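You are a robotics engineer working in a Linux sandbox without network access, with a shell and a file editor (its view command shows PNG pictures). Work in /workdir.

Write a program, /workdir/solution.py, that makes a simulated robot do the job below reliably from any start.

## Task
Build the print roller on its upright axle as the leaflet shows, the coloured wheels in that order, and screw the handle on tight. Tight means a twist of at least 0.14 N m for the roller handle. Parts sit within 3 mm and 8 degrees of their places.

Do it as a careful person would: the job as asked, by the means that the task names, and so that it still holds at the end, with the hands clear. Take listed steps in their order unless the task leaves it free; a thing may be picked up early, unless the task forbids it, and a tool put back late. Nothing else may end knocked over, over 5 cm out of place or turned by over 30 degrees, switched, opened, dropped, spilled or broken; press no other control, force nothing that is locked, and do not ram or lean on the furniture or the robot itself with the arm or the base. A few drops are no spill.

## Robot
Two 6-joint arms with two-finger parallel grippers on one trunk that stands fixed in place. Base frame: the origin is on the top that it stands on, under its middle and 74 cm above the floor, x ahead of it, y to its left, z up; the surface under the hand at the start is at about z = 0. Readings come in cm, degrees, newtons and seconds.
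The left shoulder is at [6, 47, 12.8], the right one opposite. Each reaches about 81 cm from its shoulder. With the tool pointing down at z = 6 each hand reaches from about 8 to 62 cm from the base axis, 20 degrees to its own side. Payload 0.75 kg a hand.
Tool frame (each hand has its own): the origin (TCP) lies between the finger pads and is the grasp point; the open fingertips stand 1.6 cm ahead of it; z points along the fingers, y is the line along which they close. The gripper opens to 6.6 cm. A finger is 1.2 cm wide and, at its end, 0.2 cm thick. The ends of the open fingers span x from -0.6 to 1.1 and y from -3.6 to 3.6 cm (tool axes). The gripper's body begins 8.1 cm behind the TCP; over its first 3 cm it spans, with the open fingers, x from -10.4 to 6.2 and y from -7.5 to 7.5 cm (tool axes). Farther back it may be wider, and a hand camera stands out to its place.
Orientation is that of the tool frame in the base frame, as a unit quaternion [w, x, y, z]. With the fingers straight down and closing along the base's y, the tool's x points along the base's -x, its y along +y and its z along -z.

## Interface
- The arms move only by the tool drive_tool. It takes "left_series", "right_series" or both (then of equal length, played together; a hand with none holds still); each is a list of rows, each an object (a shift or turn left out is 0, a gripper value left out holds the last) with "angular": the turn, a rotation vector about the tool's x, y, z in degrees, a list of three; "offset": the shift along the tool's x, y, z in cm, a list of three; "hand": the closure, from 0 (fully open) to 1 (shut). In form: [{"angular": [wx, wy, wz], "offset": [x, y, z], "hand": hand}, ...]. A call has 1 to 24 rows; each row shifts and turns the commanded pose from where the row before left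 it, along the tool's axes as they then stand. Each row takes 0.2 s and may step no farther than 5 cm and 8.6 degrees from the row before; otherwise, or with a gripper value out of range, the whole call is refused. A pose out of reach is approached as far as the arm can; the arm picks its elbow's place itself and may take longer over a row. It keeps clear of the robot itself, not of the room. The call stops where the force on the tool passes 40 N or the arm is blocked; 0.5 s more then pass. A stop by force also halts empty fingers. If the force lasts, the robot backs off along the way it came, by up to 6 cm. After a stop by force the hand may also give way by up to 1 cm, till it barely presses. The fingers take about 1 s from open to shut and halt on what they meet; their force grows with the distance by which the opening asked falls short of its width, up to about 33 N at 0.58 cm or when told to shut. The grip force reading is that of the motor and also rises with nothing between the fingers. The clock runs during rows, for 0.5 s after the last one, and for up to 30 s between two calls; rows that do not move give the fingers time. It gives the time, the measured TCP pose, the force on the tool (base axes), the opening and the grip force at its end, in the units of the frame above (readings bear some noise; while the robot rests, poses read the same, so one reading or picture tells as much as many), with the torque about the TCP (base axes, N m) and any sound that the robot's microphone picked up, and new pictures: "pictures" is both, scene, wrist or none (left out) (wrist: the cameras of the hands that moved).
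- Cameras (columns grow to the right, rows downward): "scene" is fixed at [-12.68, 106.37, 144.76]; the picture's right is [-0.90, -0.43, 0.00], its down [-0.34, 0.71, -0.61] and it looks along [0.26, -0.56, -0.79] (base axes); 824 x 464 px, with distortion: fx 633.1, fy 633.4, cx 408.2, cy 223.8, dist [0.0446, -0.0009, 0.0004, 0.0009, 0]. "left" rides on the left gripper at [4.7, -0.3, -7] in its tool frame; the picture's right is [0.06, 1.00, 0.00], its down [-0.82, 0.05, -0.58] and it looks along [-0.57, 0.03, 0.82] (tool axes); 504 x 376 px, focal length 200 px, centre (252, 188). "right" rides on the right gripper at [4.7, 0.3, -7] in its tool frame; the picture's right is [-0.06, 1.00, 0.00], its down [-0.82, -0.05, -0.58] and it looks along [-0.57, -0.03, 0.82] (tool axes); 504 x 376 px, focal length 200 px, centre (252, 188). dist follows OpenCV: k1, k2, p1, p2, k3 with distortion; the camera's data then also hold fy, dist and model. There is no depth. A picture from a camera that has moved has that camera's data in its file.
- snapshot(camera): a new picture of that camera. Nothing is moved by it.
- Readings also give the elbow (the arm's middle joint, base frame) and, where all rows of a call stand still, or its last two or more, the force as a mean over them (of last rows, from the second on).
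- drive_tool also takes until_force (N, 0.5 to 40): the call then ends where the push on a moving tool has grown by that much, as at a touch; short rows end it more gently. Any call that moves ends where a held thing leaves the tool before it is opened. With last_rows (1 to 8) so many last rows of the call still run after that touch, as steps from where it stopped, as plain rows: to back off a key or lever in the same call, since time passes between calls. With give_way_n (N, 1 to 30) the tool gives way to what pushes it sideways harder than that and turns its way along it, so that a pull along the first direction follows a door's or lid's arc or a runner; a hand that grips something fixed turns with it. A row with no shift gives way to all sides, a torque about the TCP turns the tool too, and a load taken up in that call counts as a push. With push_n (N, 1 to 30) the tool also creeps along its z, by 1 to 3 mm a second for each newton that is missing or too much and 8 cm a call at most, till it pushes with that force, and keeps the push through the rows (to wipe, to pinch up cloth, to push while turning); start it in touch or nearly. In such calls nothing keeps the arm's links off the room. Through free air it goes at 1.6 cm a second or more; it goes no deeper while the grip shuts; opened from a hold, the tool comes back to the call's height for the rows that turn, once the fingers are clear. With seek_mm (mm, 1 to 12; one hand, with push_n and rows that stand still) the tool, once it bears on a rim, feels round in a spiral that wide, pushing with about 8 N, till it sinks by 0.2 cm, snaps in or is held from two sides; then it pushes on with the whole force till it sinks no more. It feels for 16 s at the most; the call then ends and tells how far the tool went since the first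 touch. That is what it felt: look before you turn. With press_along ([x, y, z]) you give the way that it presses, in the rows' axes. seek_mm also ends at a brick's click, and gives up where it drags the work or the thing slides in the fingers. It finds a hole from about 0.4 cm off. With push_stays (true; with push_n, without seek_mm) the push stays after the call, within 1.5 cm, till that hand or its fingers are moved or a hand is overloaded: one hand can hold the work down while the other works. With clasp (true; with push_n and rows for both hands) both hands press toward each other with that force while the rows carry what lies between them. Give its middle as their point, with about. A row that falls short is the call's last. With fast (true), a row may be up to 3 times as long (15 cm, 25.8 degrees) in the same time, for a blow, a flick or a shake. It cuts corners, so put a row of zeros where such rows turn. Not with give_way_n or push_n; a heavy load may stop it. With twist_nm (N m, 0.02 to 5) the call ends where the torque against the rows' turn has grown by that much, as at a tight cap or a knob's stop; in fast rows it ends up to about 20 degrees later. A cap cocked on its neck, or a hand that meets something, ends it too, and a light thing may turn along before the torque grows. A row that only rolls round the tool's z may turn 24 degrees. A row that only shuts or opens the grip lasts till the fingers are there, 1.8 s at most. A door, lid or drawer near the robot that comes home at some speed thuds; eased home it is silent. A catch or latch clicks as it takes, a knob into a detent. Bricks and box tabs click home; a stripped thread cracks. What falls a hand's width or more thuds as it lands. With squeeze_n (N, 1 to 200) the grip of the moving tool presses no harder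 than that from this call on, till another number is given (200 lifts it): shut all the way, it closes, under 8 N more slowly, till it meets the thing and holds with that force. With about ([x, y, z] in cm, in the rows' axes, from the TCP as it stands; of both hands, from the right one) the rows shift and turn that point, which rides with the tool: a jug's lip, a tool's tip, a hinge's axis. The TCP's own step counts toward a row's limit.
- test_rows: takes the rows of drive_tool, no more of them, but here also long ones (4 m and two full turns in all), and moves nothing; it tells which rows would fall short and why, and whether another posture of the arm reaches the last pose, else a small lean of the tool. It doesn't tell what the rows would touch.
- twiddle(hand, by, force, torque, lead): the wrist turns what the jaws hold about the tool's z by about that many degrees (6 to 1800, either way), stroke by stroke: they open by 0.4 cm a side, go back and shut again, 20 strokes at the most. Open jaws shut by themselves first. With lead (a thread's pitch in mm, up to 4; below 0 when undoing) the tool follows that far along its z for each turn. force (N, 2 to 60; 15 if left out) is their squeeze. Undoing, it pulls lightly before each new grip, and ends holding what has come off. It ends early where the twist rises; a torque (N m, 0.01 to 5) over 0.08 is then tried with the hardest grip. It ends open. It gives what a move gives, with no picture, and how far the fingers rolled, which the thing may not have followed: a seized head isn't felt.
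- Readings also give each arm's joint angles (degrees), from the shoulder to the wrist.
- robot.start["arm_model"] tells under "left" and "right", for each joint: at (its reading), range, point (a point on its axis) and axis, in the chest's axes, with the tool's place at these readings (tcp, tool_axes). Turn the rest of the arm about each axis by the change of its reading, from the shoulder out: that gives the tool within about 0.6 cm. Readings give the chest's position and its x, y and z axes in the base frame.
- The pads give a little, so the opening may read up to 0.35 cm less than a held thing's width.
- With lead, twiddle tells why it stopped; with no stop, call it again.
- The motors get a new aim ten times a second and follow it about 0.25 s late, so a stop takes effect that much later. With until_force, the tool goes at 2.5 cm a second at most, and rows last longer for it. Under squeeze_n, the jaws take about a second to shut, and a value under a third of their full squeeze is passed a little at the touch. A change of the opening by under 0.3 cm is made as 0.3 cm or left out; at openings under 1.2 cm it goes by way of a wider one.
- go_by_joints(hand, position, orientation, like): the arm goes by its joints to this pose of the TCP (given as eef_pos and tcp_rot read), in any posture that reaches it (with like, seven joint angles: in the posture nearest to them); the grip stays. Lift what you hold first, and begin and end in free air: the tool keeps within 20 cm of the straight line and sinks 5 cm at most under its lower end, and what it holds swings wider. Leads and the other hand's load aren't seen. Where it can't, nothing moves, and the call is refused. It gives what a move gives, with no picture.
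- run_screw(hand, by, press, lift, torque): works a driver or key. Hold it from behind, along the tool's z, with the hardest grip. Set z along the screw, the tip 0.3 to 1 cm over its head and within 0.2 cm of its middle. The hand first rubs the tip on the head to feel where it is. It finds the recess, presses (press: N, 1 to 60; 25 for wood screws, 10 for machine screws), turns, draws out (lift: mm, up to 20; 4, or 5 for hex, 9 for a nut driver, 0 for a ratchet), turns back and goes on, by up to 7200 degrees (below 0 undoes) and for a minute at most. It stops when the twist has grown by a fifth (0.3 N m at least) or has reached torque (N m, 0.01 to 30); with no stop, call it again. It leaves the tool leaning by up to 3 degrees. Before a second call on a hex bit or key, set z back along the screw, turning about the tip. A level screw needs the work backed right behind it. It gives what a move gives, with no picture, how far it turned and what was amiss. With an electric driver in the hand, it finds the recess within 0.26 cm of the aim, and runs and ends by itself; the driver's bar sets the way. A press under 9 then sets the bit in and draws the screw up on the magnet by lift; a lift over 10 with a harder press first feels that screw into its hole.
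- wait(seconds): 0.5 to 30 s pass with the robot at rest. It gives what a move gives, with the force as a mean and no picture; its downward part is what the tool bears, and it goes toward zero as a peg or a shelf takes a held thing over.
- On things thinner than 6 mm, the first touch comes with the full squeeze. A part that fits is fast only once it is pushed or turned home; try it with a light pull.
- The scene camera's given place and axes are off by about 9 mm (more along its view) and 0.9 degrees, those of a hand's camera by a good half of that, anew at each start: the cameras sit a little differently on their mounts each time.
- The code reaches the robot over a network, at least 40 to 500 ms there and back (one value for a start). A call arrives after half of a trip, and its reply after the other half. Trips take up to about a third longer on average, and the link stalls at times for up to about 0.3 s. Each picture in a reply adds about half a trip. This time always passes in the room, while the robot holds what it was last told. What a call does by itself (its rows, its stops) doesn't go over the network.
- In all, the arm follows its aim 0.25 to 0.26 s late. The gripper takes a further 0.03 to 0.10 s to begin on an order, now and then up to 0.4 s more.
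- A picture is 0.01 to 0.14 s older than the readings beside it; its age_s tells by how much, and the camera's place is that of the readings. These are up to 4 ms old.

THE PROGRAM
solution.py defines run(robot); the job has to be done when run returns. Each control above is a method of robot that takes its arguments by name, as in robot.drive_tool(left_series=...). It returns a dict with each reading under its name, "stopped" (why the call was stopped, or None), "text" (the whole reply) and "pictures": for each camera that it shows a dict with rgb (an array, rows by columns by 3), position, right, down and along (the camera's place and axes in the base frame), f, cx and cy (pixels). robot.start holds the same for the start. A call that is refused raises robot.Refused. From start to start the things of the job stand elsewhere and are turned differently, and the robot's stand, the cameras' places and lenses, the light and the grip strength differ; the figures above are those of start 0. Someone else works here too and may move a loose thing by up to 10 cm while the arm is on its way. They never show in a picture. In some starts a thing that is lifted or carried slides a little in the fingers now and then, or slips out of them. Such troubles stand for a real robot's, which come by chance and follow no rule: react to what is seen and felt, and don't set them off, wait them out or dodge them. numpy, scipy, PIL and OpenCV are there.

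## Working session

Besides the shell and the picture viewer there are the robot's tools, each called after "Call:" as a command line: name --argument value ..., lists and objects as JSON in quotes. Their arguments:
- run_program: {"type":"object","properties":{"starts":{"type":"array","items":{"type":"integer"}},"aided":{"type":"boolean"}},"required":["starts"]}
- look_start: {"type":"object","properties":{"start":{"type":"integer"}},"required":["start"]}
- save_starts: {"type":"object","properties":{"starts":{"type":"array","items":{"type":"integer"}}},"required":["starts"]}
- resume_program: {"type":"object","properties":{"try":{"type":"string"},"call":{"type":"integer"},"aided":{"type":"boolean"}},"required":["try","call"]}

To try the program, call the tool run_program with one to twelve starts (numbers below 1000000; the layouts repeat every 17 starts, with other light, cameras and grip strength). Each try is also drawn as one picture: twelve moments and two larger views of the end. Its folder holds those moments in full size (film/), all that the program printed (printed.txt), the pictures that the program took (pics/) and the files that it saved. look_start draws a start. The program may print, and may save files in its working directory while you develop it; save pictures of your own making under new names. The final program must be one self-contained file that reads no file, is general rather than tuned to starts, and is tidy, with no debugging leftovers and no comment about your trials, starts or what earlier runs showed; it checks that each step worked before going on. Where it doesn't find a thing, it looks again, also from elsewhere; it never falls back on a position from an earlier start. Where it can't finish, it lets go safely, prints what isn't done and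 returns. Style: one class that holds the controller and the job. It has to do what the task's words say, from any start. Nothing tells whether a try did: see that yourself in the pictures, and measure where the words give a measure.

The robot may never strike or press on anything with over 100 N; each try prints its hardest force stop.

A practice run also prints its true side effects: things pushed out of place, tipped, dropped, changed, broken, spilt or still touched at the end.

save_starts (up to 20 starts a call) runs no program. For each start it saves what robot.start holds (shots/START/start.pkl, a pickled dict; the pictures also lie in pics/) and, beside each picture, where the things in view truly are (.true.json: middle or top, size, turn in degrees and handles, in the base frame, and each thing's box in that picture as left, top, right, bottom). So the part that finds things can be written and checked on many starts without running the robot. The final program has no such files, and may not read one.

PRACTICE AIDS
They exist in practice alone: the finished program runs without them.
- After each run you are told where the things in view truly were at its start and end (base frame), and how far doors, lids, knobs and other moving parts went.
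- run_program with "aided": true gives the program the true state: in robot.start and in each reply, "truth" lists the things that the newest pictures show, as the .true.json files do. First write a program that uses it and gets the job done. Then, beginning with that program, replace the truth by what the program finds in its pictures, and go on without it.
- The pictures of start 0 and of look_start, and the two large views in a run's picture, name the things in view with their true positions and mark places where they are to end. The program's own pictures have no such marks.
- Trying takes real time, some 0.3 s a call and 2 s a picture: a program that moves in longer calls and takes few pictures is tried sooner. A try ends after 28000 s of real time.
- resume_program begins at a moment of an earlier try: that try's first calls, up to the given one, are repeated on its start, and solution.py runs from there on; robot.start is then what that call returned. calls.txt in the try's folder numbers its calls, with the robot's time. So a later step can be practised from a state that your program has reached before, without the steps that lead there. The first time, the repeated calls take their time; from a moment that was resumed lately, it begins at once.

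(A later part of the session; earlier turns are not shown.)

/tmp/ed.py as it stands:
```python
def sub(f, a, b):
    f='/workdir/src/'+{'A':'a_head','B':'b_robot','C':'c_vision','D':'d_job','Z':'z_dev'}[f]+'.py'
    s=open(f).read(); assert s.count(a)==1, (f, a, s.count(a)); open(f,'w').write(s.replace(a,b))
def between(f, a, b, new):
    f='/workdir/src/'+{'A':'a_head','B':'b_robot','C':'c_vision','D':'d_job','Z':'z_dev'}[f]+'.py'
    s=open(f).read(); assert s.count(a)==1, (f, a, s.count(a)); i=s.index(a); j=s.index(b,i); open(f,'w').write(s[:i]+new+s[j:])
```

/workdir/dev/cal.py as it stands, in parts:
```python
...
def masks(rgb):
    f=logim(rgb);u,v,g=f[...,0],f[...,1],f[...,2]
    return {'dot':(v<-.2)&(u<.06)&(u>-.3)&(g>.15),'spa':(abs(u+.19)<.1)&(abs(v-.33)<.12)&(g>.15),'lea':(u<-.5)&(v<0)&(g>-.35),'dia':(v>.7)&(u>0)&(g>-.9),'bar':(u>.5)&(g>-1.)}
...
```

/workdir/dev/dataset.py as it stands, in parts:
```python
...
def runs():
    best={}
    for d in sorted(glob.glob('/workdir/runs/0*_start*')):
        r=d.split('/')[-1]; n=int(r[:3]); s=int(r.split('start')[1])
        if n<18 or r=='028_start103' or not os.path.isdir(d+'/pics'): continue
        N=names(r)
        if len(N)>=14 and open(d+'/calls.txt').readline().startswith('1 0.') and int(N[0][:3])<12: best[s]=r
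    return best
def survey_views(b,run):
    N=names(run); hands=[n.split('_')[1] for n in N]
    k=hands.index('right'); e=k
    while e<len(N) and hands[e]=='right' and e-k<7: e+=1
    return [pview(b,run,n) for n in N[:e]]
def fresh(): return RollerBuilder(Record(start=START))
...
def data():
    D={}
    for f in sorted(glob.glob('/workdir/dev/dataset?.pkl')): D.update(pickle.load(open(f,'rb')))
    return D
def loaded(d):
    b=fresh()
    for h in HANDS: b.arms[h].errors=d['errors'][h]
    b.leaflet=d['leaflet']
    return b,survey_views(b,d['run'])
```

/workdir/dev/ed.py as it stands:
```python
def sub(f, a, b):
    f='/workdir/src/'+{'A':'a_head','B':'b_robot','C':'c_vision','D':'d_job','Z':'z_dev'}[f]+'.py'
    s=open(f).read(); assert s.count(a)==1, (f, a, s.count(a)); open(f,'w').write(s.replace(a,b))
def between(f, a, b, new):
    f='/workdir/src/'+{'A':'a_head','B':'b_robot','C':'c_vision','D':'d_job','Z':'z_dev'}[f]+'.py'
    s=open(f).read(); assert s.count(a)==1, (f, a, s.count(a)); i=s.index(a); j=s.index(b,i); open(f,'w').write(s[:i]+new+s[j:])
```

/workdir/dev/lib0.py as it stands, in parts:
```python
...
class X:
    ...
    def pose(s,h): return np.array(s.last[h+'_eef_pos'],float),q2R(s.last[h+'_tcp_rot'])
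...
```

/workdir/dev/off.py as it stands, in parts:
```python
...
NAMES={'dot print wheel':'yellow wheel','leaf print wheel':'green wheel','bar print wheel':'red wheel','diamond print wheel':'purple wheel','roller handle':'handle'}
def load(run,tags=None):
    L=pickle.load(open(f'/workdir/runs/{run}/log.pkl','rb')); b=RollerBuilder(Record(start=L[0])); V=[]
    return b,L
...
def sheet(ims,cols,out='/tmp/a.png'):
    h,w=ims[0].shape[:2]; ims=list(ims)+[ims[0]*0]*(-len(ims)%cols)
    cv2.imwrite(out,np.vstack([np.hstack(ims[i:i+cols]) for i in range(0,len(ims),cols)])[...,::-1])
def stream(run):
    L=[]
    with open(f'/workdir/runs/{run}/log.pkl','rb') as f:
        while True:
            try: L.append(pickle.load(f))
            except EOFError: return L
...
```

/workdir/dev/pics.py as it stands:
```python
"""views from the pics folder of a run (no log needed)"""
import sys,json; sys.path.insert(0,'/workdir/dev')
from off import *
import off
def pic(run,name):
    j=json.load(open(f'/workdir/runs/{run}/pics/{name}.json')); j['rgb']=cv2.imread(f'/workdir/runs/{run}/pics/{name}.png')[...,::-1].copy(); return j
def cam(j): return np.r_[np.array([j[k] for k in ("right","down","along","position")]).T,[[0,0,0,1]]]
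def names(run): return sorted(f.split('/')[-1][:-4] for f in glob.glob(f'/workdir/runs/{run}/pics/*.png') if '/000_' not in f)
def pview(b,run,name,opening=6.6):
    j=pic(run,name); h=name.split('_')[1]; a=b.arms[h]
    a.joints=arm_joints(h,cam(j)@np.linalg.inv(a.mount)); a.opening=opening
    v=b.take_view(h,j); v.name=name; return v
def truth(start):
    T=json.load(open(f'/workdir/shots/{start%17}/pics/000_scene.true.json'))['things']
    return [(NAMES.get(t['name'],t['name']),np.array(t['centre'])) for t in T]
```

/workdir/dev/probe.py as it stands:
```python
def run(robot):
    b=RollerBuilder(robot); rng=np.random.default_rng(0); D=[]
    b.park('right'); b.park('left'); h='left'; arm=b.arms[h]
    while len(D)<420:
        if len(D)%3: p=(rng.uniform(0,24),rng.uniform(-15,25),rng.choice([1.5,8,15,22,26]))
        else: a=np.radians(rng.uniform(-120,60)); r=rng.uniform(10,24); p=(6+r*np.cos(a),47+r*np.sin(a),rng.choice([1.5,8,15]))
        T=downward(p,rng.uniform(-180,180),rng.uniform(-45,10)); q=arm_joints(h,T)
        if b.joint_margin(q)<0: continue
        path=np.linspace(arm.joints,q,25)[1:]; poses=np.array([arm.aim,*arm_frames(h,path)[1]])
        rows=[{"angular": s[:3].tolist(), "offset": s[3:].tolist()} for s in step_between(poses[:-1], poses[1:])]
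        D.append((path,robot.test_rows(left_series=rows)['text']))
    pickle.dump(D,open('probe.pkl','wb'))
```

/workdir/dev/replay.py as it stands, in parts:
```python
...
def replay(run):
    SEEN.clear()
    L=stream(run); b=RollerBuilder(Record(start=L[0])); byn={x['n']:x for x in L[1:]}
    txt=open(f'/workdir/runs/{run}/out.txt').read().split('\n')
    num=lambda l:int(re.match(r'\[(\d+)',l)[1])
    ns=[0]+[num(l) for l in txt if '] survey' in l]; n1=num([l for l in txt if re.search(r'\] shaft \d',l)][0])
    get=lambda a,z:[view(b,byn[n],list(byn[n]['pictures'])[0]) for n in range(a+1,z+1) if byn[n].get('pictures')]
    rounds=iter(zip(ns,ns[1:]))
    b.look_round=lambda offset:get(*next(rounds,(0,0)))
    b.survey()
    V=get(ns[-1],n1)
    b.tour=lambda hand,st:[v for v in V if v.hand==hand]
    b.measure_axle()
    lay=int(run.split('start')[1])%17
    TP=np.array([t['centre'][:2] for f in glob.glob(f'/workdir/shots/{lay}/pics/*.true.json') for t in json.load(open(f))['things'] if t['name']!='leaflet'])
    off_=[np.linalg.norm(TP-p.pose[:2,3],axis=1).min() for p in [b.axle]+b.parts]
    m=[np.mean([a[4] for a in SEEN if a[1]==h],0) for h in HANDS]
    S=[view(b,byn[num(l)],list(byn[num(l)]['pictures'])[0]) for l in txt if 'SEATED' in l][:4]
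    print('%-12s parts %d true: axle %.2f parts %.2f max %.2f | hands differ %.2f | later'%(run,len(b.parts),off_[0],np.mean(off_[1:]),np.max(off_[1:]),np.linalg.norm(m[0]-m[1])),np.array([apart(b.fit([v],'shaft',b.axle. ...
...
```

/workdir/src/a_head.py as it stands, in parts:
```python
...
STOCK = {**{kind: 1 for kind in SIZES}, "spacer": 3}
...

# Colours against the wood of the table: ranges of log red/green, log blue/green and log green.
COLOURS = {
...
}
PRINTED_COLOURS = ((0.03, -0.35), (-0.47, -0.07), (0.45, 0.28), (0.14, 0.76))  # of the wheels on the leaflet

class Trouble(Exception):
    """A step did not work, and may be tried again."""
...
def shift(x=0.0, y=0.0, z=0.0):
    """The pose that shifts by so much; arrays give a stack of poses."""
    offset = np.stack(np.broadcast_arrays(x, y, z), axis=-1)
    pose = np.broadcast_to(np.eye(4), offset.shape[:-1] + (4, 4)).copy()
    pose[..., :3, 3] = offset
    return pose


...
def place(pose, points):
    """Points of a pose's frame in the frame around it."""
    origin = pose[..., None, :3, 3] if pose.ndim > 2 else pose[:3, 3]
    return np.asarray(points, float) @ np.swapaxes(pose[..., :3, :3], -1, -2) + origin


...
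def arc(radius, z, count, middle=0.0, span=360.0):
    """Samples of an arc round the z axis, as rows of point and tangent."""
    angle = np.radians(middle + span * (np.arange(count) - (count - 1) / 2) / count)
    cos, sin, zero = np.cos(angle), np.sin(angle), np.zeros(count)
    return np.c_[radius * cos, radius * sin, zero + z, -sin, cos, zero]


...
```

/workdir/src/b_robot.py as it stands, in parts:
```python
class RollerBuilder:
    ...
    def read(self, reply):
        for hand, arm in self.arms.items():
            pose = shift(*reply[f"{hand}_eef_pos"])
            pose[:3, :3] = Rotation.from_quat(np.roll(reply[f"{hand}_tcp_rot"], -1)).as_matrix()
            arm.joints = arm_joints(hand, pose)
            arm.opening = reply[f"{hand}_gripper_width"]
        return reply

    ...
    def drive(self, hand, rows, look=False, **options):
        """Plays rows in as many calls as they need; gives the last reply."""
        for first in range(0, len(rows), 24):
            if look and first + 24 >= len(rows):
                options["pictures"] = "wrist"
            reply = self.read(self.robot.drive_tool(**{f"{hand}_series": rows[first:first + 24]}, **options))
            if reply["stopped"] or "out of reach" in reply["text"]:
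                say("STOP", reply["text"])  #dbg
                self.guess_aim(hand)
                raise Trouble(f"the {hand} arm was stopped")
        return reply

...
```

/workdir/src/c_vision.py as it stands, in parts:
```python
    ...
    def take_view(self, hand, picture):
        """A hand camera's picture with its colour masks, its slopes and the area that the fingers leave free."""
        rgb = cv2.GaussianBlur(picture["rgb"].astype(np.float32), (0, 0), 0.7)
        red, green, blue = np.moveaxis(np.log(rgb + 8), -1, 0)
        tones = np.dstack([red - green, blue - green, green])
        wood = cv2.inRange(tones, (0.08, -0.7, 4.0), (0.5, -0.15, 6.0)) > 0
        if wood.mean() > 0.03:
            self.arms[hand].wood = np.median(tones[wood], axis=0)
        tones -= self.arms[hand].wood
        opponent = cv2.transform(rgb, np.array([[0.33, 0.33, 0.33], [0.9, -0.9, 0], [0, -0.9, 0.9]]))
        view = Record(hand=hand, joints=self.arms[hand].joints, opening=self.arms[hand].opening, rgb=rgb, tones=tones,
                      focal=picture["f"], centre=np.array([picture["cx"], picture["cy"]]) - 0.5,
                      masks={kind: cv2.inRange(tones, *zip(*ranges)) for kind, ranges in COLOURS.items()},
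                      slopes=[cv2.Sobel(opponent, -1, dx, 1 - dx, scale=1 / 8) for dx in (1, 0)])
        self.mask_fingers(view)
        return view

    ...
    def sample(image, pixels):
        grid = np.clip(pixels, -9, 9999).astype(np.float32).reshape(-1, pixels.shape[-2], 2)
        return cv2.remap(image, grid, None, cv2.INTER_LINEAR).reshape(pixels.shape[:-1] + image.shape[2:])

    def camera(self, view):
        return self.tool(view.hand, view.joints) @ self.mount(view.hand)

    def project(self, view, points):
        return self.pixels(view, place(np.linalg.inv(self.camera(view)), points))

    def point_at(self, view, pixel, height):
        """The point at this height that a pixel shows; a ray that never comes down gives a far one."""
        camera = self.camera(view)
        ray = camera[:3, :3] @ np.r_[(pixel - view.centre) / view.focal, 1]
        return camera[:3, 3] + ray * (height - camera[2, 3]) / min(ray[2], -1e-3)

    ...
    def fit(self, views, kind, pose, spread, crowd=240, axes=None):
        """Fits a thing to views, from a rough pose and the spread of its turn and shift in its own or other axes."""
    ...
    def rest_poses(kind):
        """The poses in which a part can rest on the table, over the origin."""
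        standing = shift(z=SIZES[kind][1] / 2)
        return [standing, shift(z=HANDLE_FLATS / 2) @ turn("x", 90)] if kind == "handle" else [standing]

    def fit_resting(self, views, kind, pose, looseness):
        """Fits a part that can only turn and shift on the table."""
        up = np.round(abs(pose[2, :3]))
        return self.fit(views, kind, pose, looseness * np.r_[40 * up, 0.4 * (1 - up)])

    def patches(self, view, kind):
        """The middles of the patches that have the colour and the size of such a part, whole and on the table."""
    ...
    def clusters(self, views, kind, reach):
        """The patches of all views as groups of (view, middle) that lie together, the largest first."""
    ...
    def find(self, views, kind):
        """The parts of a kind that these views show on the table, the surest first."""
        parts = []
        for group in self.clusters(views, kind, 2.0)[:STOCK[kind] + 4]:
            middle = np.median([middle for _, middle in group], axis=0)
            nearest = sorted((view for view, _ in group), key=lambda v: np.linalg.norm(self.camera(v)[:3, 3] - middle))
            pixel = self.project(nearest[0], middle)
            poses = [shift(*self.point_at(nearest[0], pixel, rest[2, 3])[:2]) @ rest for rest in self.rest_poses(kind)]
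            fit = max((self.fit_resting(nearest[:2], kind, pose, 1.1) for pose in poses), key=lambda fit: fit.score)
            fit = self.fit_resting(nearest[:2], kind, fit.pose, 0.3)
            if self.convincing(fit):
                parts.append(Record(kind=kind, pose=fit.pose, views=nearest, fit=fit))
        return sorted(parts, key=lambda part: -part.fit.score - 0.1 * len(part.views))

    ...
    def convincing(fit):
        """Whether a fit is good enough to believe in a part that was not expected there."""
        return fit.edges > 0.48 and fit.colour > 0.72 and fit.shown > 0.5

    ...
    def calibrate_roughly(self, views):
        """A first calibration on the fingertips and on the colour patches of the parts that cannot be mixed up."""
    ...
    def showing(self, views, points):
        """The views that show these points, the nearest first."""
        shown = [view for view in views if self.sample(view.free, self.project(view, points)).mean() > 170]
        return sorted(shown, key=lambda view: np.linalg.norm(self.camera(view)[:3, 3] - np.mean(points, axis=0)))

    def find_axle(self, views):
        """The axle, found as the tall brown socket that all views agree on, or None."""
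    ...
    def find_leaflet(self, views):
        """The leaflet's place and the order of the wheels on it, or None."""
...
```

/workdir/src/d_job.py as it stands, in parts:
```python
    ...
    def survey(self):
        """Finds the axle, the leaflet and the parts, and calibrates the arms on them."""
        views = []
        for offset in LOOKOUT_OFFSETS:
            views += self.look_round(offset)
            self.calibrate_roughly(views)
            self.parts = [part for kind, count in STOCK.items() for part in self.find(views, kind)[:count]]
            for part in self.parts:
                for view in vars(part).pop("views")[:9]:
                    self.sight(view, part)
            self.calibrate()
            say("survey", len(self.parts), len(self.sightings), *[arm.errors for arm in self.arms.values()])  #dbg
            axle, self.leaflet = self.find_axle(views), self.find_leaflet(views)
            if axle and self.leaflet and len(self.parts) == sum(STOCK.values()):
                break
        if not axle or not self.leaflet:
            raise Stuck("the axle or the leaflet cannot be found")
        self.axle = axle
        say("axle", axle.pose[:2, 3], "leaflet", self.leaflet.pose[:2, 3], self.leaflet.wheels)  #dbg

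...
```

```bash
cd /workdir; python3 - <<'EOF'
import sys; sys.path.insert(0,'dev')
from ed import *
between('A','# Colours against the wood','PRINTED_COLOURS','''# Colours against the wood of the table: ranges of log red/green, log blue/green, log green and pinkness, which is
# the first plus half the second and hardly changes from wood to grey or in a sheen.
ANY = (-3.0, 3.0)
COLOURS = {
    "yellow wheel": ((-0.28, 0.1), (-3.0, 0.1), (-0.3, 3.0), (-3.0, -0.15)),
    "green wheel": ((-3.0, -0.4), (-0.6, 0.0), (-1.0, 3.0), ANY),
    "red wheel": ((0.4, 3.0), (-0.05, 0.45), (-1.5, 3.0), ANY),
    "purple wheel": ((0.0, 0.45), (0.55, 3.0), (-1.5, 3.0), ANY),
    "spacer": ((-0.32, -0.09), (0.18, 0.48), (-0.3, 3.0), ANY),
    "end disc": ((-0.1, 0.22), (-0.03, 0.36), (-1.4, 0.15), (0.055, 3.0)),
    "handle": ((-3.0, -0.14), (0.49, 3.0), (-1.7, 3.0), ANY),
}
''')
sub('C','''        tones -= self.arms[hand].wood
''','''        tones -= self.arms[hand].wood
        tones = np.dstack([tones, tones[..., 0] + tones[..., 1] / 2])
''')
sub('C','for group in self.clusters(views, kind, 2.0)[:STOCK[kind] + 4]:','for group in self.clusters(views, kind, 2.0):')
sub('D','''            self.calibrate_roughly(views)
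''','''            self.calibrate_roughly(views)
            self.leaflet = self.find_leaflet(views)
''')
sub('D','axle, self.leaflet = self.find_axle(views), self.find_leaflet(views)','axle = self.find_axle(views)')
EOF
cat > dev/surveytest.py <<'EOF'
import sys; sys.path.insert(0,'/workdir/dev')
from dataset import *
import off
AX={}
for f in glob.glob('/workdir/shots/*/pics/*.true.json'):
    for t in json.load(open(f))['things']: AX.setdefault(int(f.split('/')[3]),{})[(NAMES.get(t['name'],t['name']),*np.round(t['centre'][:2],1))]=1
sel=[int(a) for a in sys.argv[2:]]
for s,run in [x for x in runs().items() if not sel or x[0] in sel][int(sys.argv[1][0])::int(sys.argv[1][2])]:
    b=fresh(); V=survey_views(b,run); rounds=iter([V]); n=[0]; t0=time.process_time()
    def lr(o):
        n[0]+=1
        if n[0]>1: raise Trouble()
        return V
    b.look_round=lr
    fits=[]; f0=b.find
    def find(v,k):
        p=f0(v,k); fits.extend((k,i<STOCK[k],q.fit.edges,q.fit.colour,len(q.views),q.pose[:2,3]) for i,q in enumerate(p)); return p
    b.find=find
    try: b.survey()
    except Trouble: pass
    T=list(AX[s%17]); err=lambda k,p:min([np.linalg.norm(np.array(t[1:])-p) for t in T if t[0]==k] or [-1])
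    e=[err(p.kind,p.pose[:2,3]) for p in b.parts]
    print(run,'OK ' if n[0]==1 and max(e)<1 else 'BAD',len(b.parts),'leaflet',b.leaflet is not None,'axle %.2f'%(err('roller axle',b.axle.pose[:2,3]) if b.axle else -9),'parts %.2f'%max(e),'cpu %.0f'%(time.process_time()-t0),
          'weak',[(k,round(a,2),round(c,2),m) for k,ok,a,c,m,p in fits if ok and (a<.55 or c<.8)],'false',[(k,round(a,2),round(c,2),m,p.round()) for k,ok,a,c,m,p in fits if err(k,p)>2],flush=True)
EOF
(OMP_NUM_THREADS=1 python3 dev/surveytest.py 0/2 > /tmp/o0 2>&1 & OMP_NUM_THREADS=1 python3 dev/surveytest.py 1/2 > /tmp/o1 2>&1; wait); cat /tmp/o0 /tmp/o1 | sed 's/np.float64//g; s/array//g'
```

```text
019_start10 OK  9 leaflet True axle 0.15 parts 0.18 cpu 9 weak [] false []
022_start12 OK  9 leaflet True axle 0.17 parts 0.18 cpu 10 weak [] false []
019_start14 OK  9 leaflet True axle 0.14 parts 0.20 cpu 10 weak [] false []
018_start16 BAD 9 leaflet True axle 0.12 parts 17.51 cpu 10 weak [] false [('spacer', (0.81), (0.94), 7, ([13., 30.]))]
022_start6 OK  9 leaflet True axle 0.15 parts 0.18 cpu 9 weak [] false []
018_start8 OK  9 leaflet True axle 0.15 parts 0.14 cpu 9 weak [] false []
022_start18 OK  9 leaflet True axle 0.15 parts 0.14 cpu 10 weak [('end disc', (0.53), (0.94), 4)] false []
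022_start20 OK  9 leaflet True axle 0.04 parts 0.15 cpu 9 weak [] false []
022_start22 OK  9 leaflet True axle 0.16 parts 0.23 cpu 9 weak [] false []
022_start42 OK  9 leaflet True axle 0.15 parts 0.15 cpu 9 weak [] false []
025_start50 BAD 9 leaflet True axle 0.11 parts 17.50 cpu 11 weak [] false [('spacer', (0.82), (0.94), 7, ([13., 30.]))]
025_start45 OK  9 leaflet True axle 0.26 parts 0.24 cpu 9 weak [] false []
025_start62 OK  9 leaflet True axle 0.36 parts 0.31 cpu 7 weak [] false []
026_start0 OK  9 leaflet True axle 0.25 parts 0.21 cpu 6 weak [] false []
026_start2 OK  9 leaflet True axle 0.11 parts 0.24 cpu 6 weak [] false []
026_start4 OK  9 leaflet True axle 0.03 parts 0.17 cpu 6 weak [] false []
027_start100 OK  9 leaflet True axle 0.26 parts 0.19 cpu 6 weak [] false []
027_start102 OK  9 leaflet True axle 0.16 parts 0.17 cpu 6 weak [] false []
027_start104 OK  9 leaflet True axle 0.13 parts 0.22 cpu 6 weak [] false []
027_start106 OK  9 leaflet True axle 0.14 parts 0.11 cpu 6 weak [] false []
027_start108 OK  9 leaflet True axle 0.10 parts 0.16 cpu 5 weak [] false []
027_start110 OK  9 leaflet True axle 0.16 parts 0.18 cpu 6 weak [] false []
029_start200 OK  9 leaflet True axle 0.15 parts 0.11 cpu 6 weak [] false []
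029_start202 OK  9 leaflet True axle 0.29 parts 0.21 cpu 6 weak [] false []
029_start204 OK  9 leaflet True axle 0.10 parts 0.19 cpu 6 weak [] false []
029_start206 OK  9 leaflet True axle 0.05 parts 0.21 cpu 5 weak [] false []
029_start208 OK  9 leaflet True axle 0.14 parts 0.15 cpu 5 weak [] false []
029_start210 OK  9 leaflet True axle 0.08 parts 0.15 cpu 6 weak [] false []
024_start11 OK  9 leaflet True axle 0.39 parts 0.30 cpu 10 weak [] false []
018_start13 OK  9 leaflet True axle 0.16 parts 0.16 cpu 10 weak [] false []
019_start15 OK  9 leaflet True axle 0.25 parts 0.16 cpu 10 weak [] false []
018_start17 OK  9 leaflet True axle 0.16 parts 0.10 cpu 10 weak [] false []
019_start7 OK  9 leaflet True axle 0.23 parts 0.22 cpu 10 weak [] false []
018_start9 OK  9 leaflet True axle 0.17 parts 0.14 cpu 9 weak [] false []
022_start19 OK  9 leaflet True axle 0.07 parts 0.19 cpu 9 weak [] false []
025_start21 OK  9 leaflet True axle 0.10 parts 0.12 cpu 9 weak [] false []
022_start34 OK  9 leaflet True axle 0.17 parts 0.12 cpu 9 weak [] false []
025_start47 OK  9 leaflet True axle 0.15 parts 0.25 cpu 10 weak [] false []
025_start28 OK  9 leaflet True axle 0.16 parts 0.23 cpu 10 weak [] false []
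025_start24 OK  9 leaflet True axle 0.14 parts 0.19 cpu 9 weak [('purple wheel', (0.7), (0.78), 7)] false []
025_start79 OK  9 leaflet True axle 0.26 parts 0.26 cpu 7 weak [] false []
026_start1 OK  9 leaflet True axle 0.18 parts 0.29 cpu 6 weak [] false []
026_start3 OK  9 leaflet True axle 0.08 parts 0.24 cpu 6 weak [] false []
026_start5 OK  9 leaflet True axle 0.24 parts 0.25 cpu 6 weak [('purple wheel', (0.73), (0.79), 3)] false []
027_start101 BAD 9 leaflet True axle 0.07 parts 17.46 cpu 6 weak [] false [('spacer', (0.78), (0.94), 7, ([13., 30.]))]
027_start103 OK  9 leaflet True axle 0.18 parts 0.19 cpu 6 weak [] false []
027_start105 OK  9 leaflet True axle 0.05 parts 0.26 cpu 5 weak [] false []
027_start107 BAD 8 leaflet True axle -9.00 parts 0.43 cpu 5 weak [] false []
027_start109 OK  9 leaflet True axle 0.21 parts 0.24 cpu 7 weak [('purple wheel', (0.71), (0.76), 7)] false []
027_start111 OK  9 leaflet True axle 0.17 parts 0.17 cpu 6 weak [] false []
029_start201 OK  9 leaflet True axle 0.05 parts 0.13 cpu 6 weak [] false []
029_start203 BAD 9 leaflet True axle 0.08 parts 17.49 cpu 6 weak [] false [('spacer', (0.84), (0.94), 7, ([13., 30.]))]
029_start205 OK  9 leaflet True axle 0.12 parts 0.17 cpu 6 weak [] false []
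029_start207 OK  9 leaflet True axle 0.02 parts 0.28 cpu 6 weak [] false []
029_start209 OK  9 leaflet True axle 0.27 parts 0.22 cpu 6 weak [] false []
029_start211 OK  9 leaflet True axle 0.20 parts 0.20 cpu 6 weak [('purple wheel', (0.68), (0.76), 7)] false []
```

```bash
cd /workdir; cat > /tmp/t5.py <<'EOF'
import sys; sys.path.insert(0,'/workdir/dev')
from dataset import *
D=data(); ims=[]
for s in (107,109,5):
    b,V=loaded(D[s]); P=[p for k,p in D[s]['parts'] if k=='purple wheel'][0]
    W=b.showing(V,P[None,:3,3])[:4]
    for v in W:
        c=b.project(v,P[:3,3]); cr=lambda im:cv2.resize(cv2.getRectSubPix(im,(60,60),tuple(map(float,c))),None,fx=3,fy=3,interpolation=cv2.INTER_NEAREST)
        ims.append(np.hstack([cr(np.clip(v.rgb,0,255).astype(np.uint8)),cr(np.dstack([v.masks['purple wheel']]*2+[v.free//2]))]))
        f=b.fit_resting([v],'purple wheel',P,.5); print(s,v.name,round(f.edges,2),round(f.colour,2),round(f.shown,2),b.patches(v,'purple wheel'))
    ims+=[ims[0]*0]*(4-len(W))
sheet(ims,4)
EOF
python3 /tmp/t5.py
```

```text
107 016_left 0.73 0.94 0.94 []
107 021_left 0.64 0.68 1.0 [array([9.73, 4.89, 0.8 ])]
107 040_right 0.74 0.94 1.0 [array([10.33,  3.96,  0.8 ])]
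107 045_right 0.77 0.94 1.0 [array([10.38,  4.13,  0.8 ])]
109 019_left 0.79 0.94 1.0 [array([38.48, 10.25,  0.8 ])]
109 011_left 0.63 0.59 1.0 [array([38.81, 10.91,  0.8 ])]
109 016_left 0.79 0.94 1.0 [array([38.35, 10.27,  0.8 ])]
109 014_left 0.77 0.94 1.0 [array([38.39, 10.25,  0.8 ])]
5 016_left 0.73 0.94 0.93 []
5 021_left 0.63 0.64 1.0 [array([9.85, 5.04, 0.8 ])]
5 040_right 0.84 0.94 1.0 [array([10.06,  4.71,  0.8 ])]
5 045_right 0.84 0.94 1.0 [array([10.21,  4.5 ,  0.8 ])]
```

View /tmp/a.png

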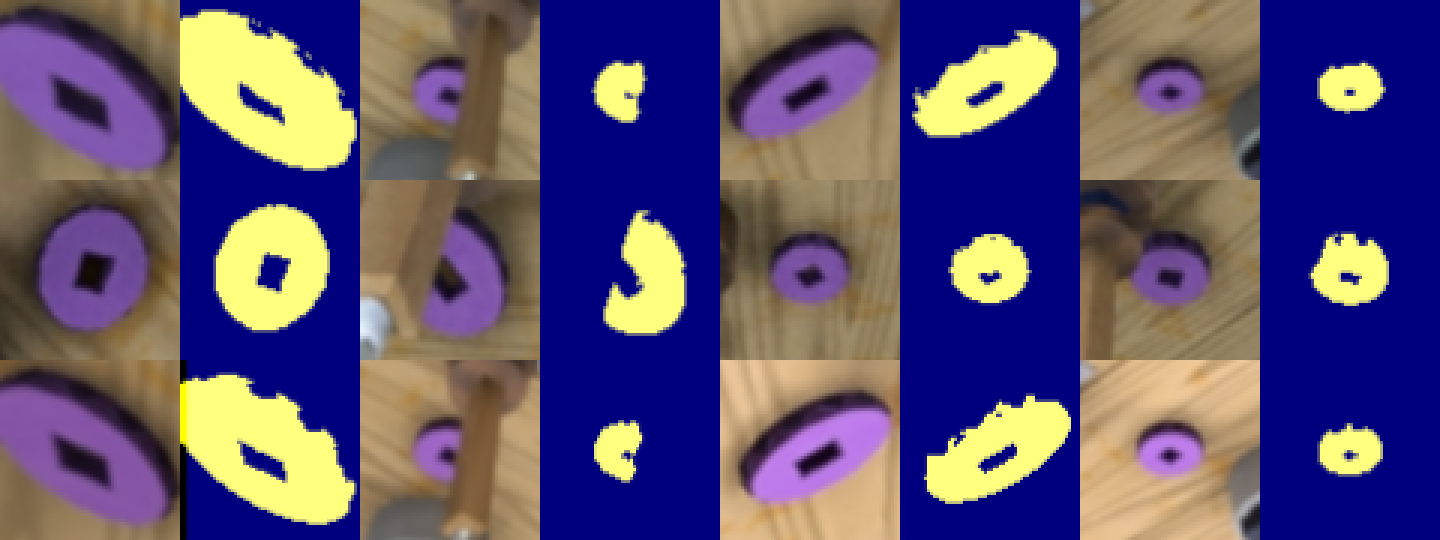

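```bash
cd /workdir; for d in runs/01[6-9]_* runs/02[0-5]_*; do if grep -q -e "has left the fingers" $d/out.txt 2>/dev/null; then echo "== $d"; grep -n -e "left the fingers" -B4 $d/out.txt | grep -v "nudge" | cut -c1-110 | tail -4; grep -e "new place" -e "ON AXLE" $d/out.txt | cut -c1-120; grep "\] axle" $d/out.txt | cut -c1-30; fi; done 2>&1 | head -120
```

```text
(no output)
```

```bash
cd /workdir; grep -h TROUBLE runs/01[6-9]_*/out.txt runs/02[0-58]_*/out.txt | sed 's/^\[[0-9]*\] //' | sed -E 's/(yellow|green|red|purple) wheel|spacer|end disc/DISC/' | sort | uniq -c | sort -rn; grep TROUBLE runs/01[6-9]_*/out.txt runs/02[0-5]_*/out.txt | cut -c1-120 | head -60
```

```text
     50 TROUBLE there is no way to take the DISC
     49 TROUBLE the handle has moved in the fingers
     18 TROUBLE the handle cannot be brought to the axle
     14 TROUBLE the DISC is not where it was
     13 TROUBLE the DISC has moved in the fingers
     11 TROUBLE the DISC is not seen on the stack
      9 TROUBLE the right arm was stopped
      4 TROUBLE the fingers missed the DISC
      3 TROUBLE the left arm was stopped
      2 TROUBLE the left arm cannot go straight there
      1 TROUBLE the right arm finds no way back
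      1 TROUBLE the handle is not where it was
      1 TROUBLE the handle does not go over the stud
      1 TROUBLE the fingers met something over the handle
      1 TROUBLE the fingers met something over the DISC
      1 TROUBLE the DISC does not slide on the shaft
      1 TROUBLE the DISC cannot be made out in the fingers
runs/016_start1/out.txt:[61] TROUBLE the yellow wheel is not where it was
runs/016_start1/out.txt:[78] TROUBLE the yellow wheel has moved in the fingers
runs/016_start3/out.txt:[142] TROUBLE the green wheel is not seen on the stack
runs/016_start5/out.txt:[81] TROUBLE the spacer has moved in the fingers
runs/016_start5/out.txt:[170] TROUBLE there is no way to take the purple wheel
runs/016_start5/out.txt:[173] TROUBLE there is no way to take the purple wheel
runs/016_start5/out.txt:[176] TROUBLE there is no way to take the purple wheel
runs/016_start5/out.txt:[179] TROUBLE there is no way to take the purple wheel
runs/016_start5/out.txt:[182] TROUBLE there is no way to take the purple wheel
runs/016_start5/out.txt:[185] TROUBLE there is no way to take the purple wheel
runs/016_start5/out.txt:[210] TROUBLE the end disc is not where it was
runs/018_start10/out.txt:[306] TROUBLE the handle cannot be brought to the axle
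runs/018_start10/out.txt:[385] TROUBLE the handle has moved in the fingers
runs/018_start10/out.txt:[465] TROUBLE the handle cannot be brought to the axle
runs/018_start10/out.txt:[551] TROUBLE the handle cannot be brought to the axle
runs/018_start10/out.txt:[627] TROUBLE the handle cannot be brought to the axle
runs/018_start10/out.txt:[693] TROUBLE the handle has moved in the fingers
runs/018_start10/out.txt:[763] TROUBLE the handle has moved in the fingers
runs/018_start10/out.txt:[782] TROUBLE the handle has moved in the fingers
runs/018_start10/out.txt:[852] TROUBLE the handle cannot be brought to the axle
runs/018_start10/out.txt:[886] TROUBLE the handle has moved in the fingers
runs/018_start10/out.txt:[957] TROUBLE the handle cannot be brought to the axle
runs/018_start10/out.txt:[1041] TROUBLE the handle cannot be brought to the axle
runs/018_start10/out.txt:[1087] TROUBLE the handle has moved in the fingers
runs/018_start10/out.txt:[1122] TROUBLE the handle has moved in the fingers
runs/018_start11/out.txt:[136] TROUBLE the spacer is not seen on the stack
runs/018_start11/out.txt:[166] TROUBLE the spacer is not where it was
runs/018_start11/out.txt:[170] TROUBLE there is no way to take the spacer
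runs/018_start11/out.txt:[173] TROUBLE there is no way to take the spacer
runs/018_start11/out.txt:[176] TROUBLE there is no way to take the spacer
runs/018_start11/out.txt:[179] TROUBLE there is no way to take the spacer
runs/018_start11/out.txt:[182] TROUBLE there is no way to take the spacer
runs/018_start11/out.txt:[185] TROUBLE there is no way to take the spacer
runs/018_start11/out.txt:[188] TROUBLE there is no way to take the spacer
runs/018_start11/out.txt:[191] TROUBLE there is no way to take the spacer
runs/018_start11/out.txt:[194] TROUBLE there is no way to take the spacer
runs/018_start11/out.txt:[197] TROUBLE there is no way to take the spacer
runs/018_start11/out.txt:[200] TROUBLE there is no way to take the spacer
runs/018_start11/out.txt:[203] TROUBLE there is no way to take the spacer
runs/018_start11/out.txt:[206] TROUBLE there is no way to take the spacer
runs/018_start12/out.txt:[85] TROUBLE the spacer has moved in the fingers
runs/018_start12/out.txt:[99] TROUBLE the spacer does not slide on the shaft
runs/018_start12/out.txt:[106] TROUBLE the spacer cannot be made out in the fingers
runs/018_start12/out.txt:[110] TROUBLE the spacer has moved in the fingers
runs/018_start12/out.txt:[152] TROUBLE the green wheel is not seen on the stack
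runs/018_start12/out.txt:[233] TROUBLE there is no way to take the end disc
runs/018_start12/out.txt:[326] TROUBLE the handle has moved in the fingers
runs/018_start12/out.txt:[347] TROUBLE the handle has moved in the fingers
runs/018_start12/out.txt:[399] TROUBLE the handle has moved in the fingers
runs/018_start12/out.txt:[529] TROUBLE the handle does not go over the stud
runs/018_start13/out.txt:[76] TROUBLE the yellow wheel is not seen on the stack
runs/018_start13/out.txt:[92] TROUBLE the spacer has moved in the fingers
runs/018_start13/out.txt:[115] TROUBLE the green wheel has moved in the fingers
runs/018_start13/out.txt:[262] TROUBLE the handle has moved in the fingers
runs/018_start14/out.txt:[313] TROUBLE the handle has moved in the fingers
runs/018_start14/out.txt:[334] TROUBLE the handle has moved in the fingers
runs/018_start14/out.txt:[402] TROUBLE the handle cannot be brought to the axle
runs/018_start14/out.txt:[475] TROUBLE the handle cannot be brought to the axle
runs/018_start14/out.txt:[545] TROUBLE the handle has moved in the fingers
runs/018_start14/out.txt:[613] TROUBLE the handle cannot be brought to the axle
```

```bash
cd /workdir; python3 - <<'EOF'
import sys,glob; sys.path.insert(0,'dev')
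from off import *
for d in sorted(glob.glob('runs/0*/log.pkl')):
    run=d.split('/')[1]
    if int(run[:3])<16 or run[:3] in('026','029'): continue
    L=stream(run); prev=None
    txt=open(f'runs/{run}/out.txt').read().split('\n')
    ax=[l for l in txt if '] axle' in l]
    for o in L[1:]:
        s=o.get('stopped')
        if s and 'torque' not in s and o['call']=='drive_tool':
            h='left' if 'left_series' in o['args'] else 'right'
            nxt=[l[:70] for l in txt if l.startswith('[') and l[1].isdigit() and ('new place' in l or 'ON AXLE' in l or 'TAKE' in l) and int(l[1:l.index(']')])>o['n']][:2]
            print(run,o['n'],s[:70],np.array(o[h+'_eef_pos']),ax[0].split('leaflet')[0][-16:] if ax else '',nxt)
EOF
```

```text
022_start19 151 stopped in row 12 (right hand): the held thing left the tool; the comm [ 32.26 -17.9    9.2 ] 8.24] 0.55 0.73  ['[156] new place red wheel [ 31.22 -18.85   0.8 ] 0.79 0.94', '[157] TAKE red wheel [ 31.22 -18.85   0.8 ] right cost 0.52 joints [ 5']
022_start20 81 stopped in row 10 (left hand): the held thing left the tool; the comma [29.2  17.2  17.92]   7.73] 0.6 0.7  ['[87] new place spacer [32.19 20.93  0.45] 0.84 0.94', '[88] TAKE spacer [26.81 28.26  0.45] left cost 0.01 joints [-41.11   0']
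022_start20 236 stopped in row 6 (right hand): the held thing left the tool; the comma [ 26.01 -26.6    7.48]   7.73] 0.6 0.7  ['[240] new place handle [ 25.32 -27.79   1.28] 0.79 0.95', '[244] TAKE handle [ 25.19 -27.81   1.28] right cost 2.0 joints [ 31.22']
024_start45 124 stopped in row 7 (left hand): the held thing left the tool; the comman [25.45 -7.82 19.74] -7.55] 0.5 0.77  ['[129] ON AXLE spacer 0.62 0.73 1.0 [ 0.    0.    3.44 -0.04  0.09 -0.0', '[133] TAKE red wheel [ 35.63 -18.1    0.8 ] right cost 0.01 joints [ 4']
025_start50 218 stopped in row 17 (left hand): the held thing left the tool; the comma [28.6  12.94 23.64] 8.19] 0.46 0.73  ['[222] ON AXLE end disc 0.37 0.32 1.0 [ 0.    0.   18.02 -0.02 -0.05  0', '[225] new place end disc [27.59 14.13  0.45] 0.56 0.94']
025_start79 76 stopped in row 5 (right hand): the held thing left the tool; the comma [28.11  7.51  8.25] 7.26] 0.55 0.71  ['[80] new place spacer [26.14  7.39  0.45] 0.84 0.94', '[81] TAKE spacer [26.14  7.39  0.45] right cost 0.27 joints [ 65.5   4']
```

```bash
cd /workdir; python3 - <<'EOF'
import sys; sys.path.insert(0,'dev')
from ed import *
between('C','''            pixel = self.project(nearest[0], middle)
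''','''        return sorted(parts''','''            pixel = self.project(nearest[0], middle)
            poses = [shift(*self.point_at(nearest[0], pixel, rest[2, 3])[:2]) @ rest for rest in self.rest_poses(kind)]
            for seen in [nearest[:2]] + [[view] for view in nearest[:3] if len(nearest) > 1]:  # one may be half hidden
                fit = max((self.fit_resting(seen, kind, pose, 1.1) for pose in poses), key=lambda fit: fit.score)
                fit = self.fit_resting(seen, kind, fit.pose, 0.3)
                if self.convincing(fit):
                    parts.append(Record(kind=kind, pose=fit.pose, views=nearest, fit=fit))
                    break
''')
EOF
grep -n -e TROUBLE -e "new place" -e TAKE -e TEST runs/026_start2/out.txt | tail -32 | cut -c1-170
cat > /tmp/t6.py <<'EOF'
import sys; sys.path.insert(0,'/workdir/dev')
from dataset import *
D=data(); ims=[]
for s in (100,104,107,108):
    b,V=loaded(D[s]); ax=b.find_axle(V).pose
    for v in sorted(b.showing(V,place(ax,arc(5,0,12)[:,:3])),key=lambda v:-b.camera(v)[2,3]/np.linalg.norm(b.camera(v)[:3,3]-ax[:3,3]))[:4]:
        g=np.stack(np.meshgrid(np.linspace(8,-8,320),np.linspace(8,-8,320),indexing='ij'),-1); g=np.dstack([g+ax[:2,3],np.zeros((320,320))])
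        im=np.clip(b.sample(v.rgb,b.project(v,g)),0,255).astype(np.uint8)
        for r in (2,4,6): cv2.circle(im,(160,160),r*20,(0,255,0),1)
        ims.append(im)
sheet(ims,4)
EOF
python3 /tmp/t6.py
```

```text
145:[152] TROUBLE DROP spacer [31.89 10.24 23.81] axle 2.48 False
146:[152] TROUBLE dropped
151:[163] new place spacer [34.19 14.81  0.45] 0.84 0.94
152:[164] TAKE spacer [34.19 14.81  0.45] left cost 0.76 joints [-34.18  21.65 108.74 -41.35  50.67 110.34] pitch -31.0
181:[185] TAKE red wheel [ 32.14 -22.6    0.8 ] right cost 0.56 joints [ 49.6   30.02  93.18 -13.14  86.73 152.17] pitch -31.0
213:[211] TROUBLE there is no way to take the spacer
216:[218] new place spacer [27.75 13.28  0.45] 0.8 0.87
217:[218] TROUBLE there is no way to take the spacer
219:[221] new place spacer [27.78 13.23  0.45] 0.82 0.87
220:[221] TROUBLE there is no way to take the spacer
222:[224] new place spacer [27.79 13.24  0.45] 0.78 0.94
223:[224] TROUBLE there is no way to take the spacer
225:[227] new place spacer [27.77 13.22  0.45] 0.82 0.87
226:[227] TROUBLE there is no way to take the spacer
228:[230] new place spacer [27.8  13.25  0.45] 0.82 0.87
229:[230] TROUBLE there is no way to take the spacer
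231:[233] new place spacer [27.79 13.27  0.45] 0.8 0.94
232:[233] TROUBLE there is no way to take the spacer
234:[236] new place spacer [27.76 13.22  0.45] 0.8 0.87
235:[236] TROUBLE there is no way to take the spacer
237:[239] new place spacer [27.77 13.22  0.45] 0.8 0.87
238:[239] TROUBLE there is no way to take the spacer
240:[242] new place spacer [27.76 13.23  0.45] 0.8 0.87
241:[242] TROUBLE there is no way to take the spacer
243:[245] new place spacer [27.81 13.28  0.45] 0.81 0.94
244:[245] TROUBLE there is no way to take the spacer
246:[248] new place spacer [27.74 13.21  0.45] 0.8 0.94
247:[248] TROUBLE there is no way to take the spacer
249:[251] new place spacer [27.79 13.27  0.45] 0.82 0.87
250:[251] TROUBLE there is no way to take the spacer
252:[254] new place spacer [27.79 13.25  0.45] 0.81 0.94
253:[254] TROUBLE there is no way to take the spacer
```

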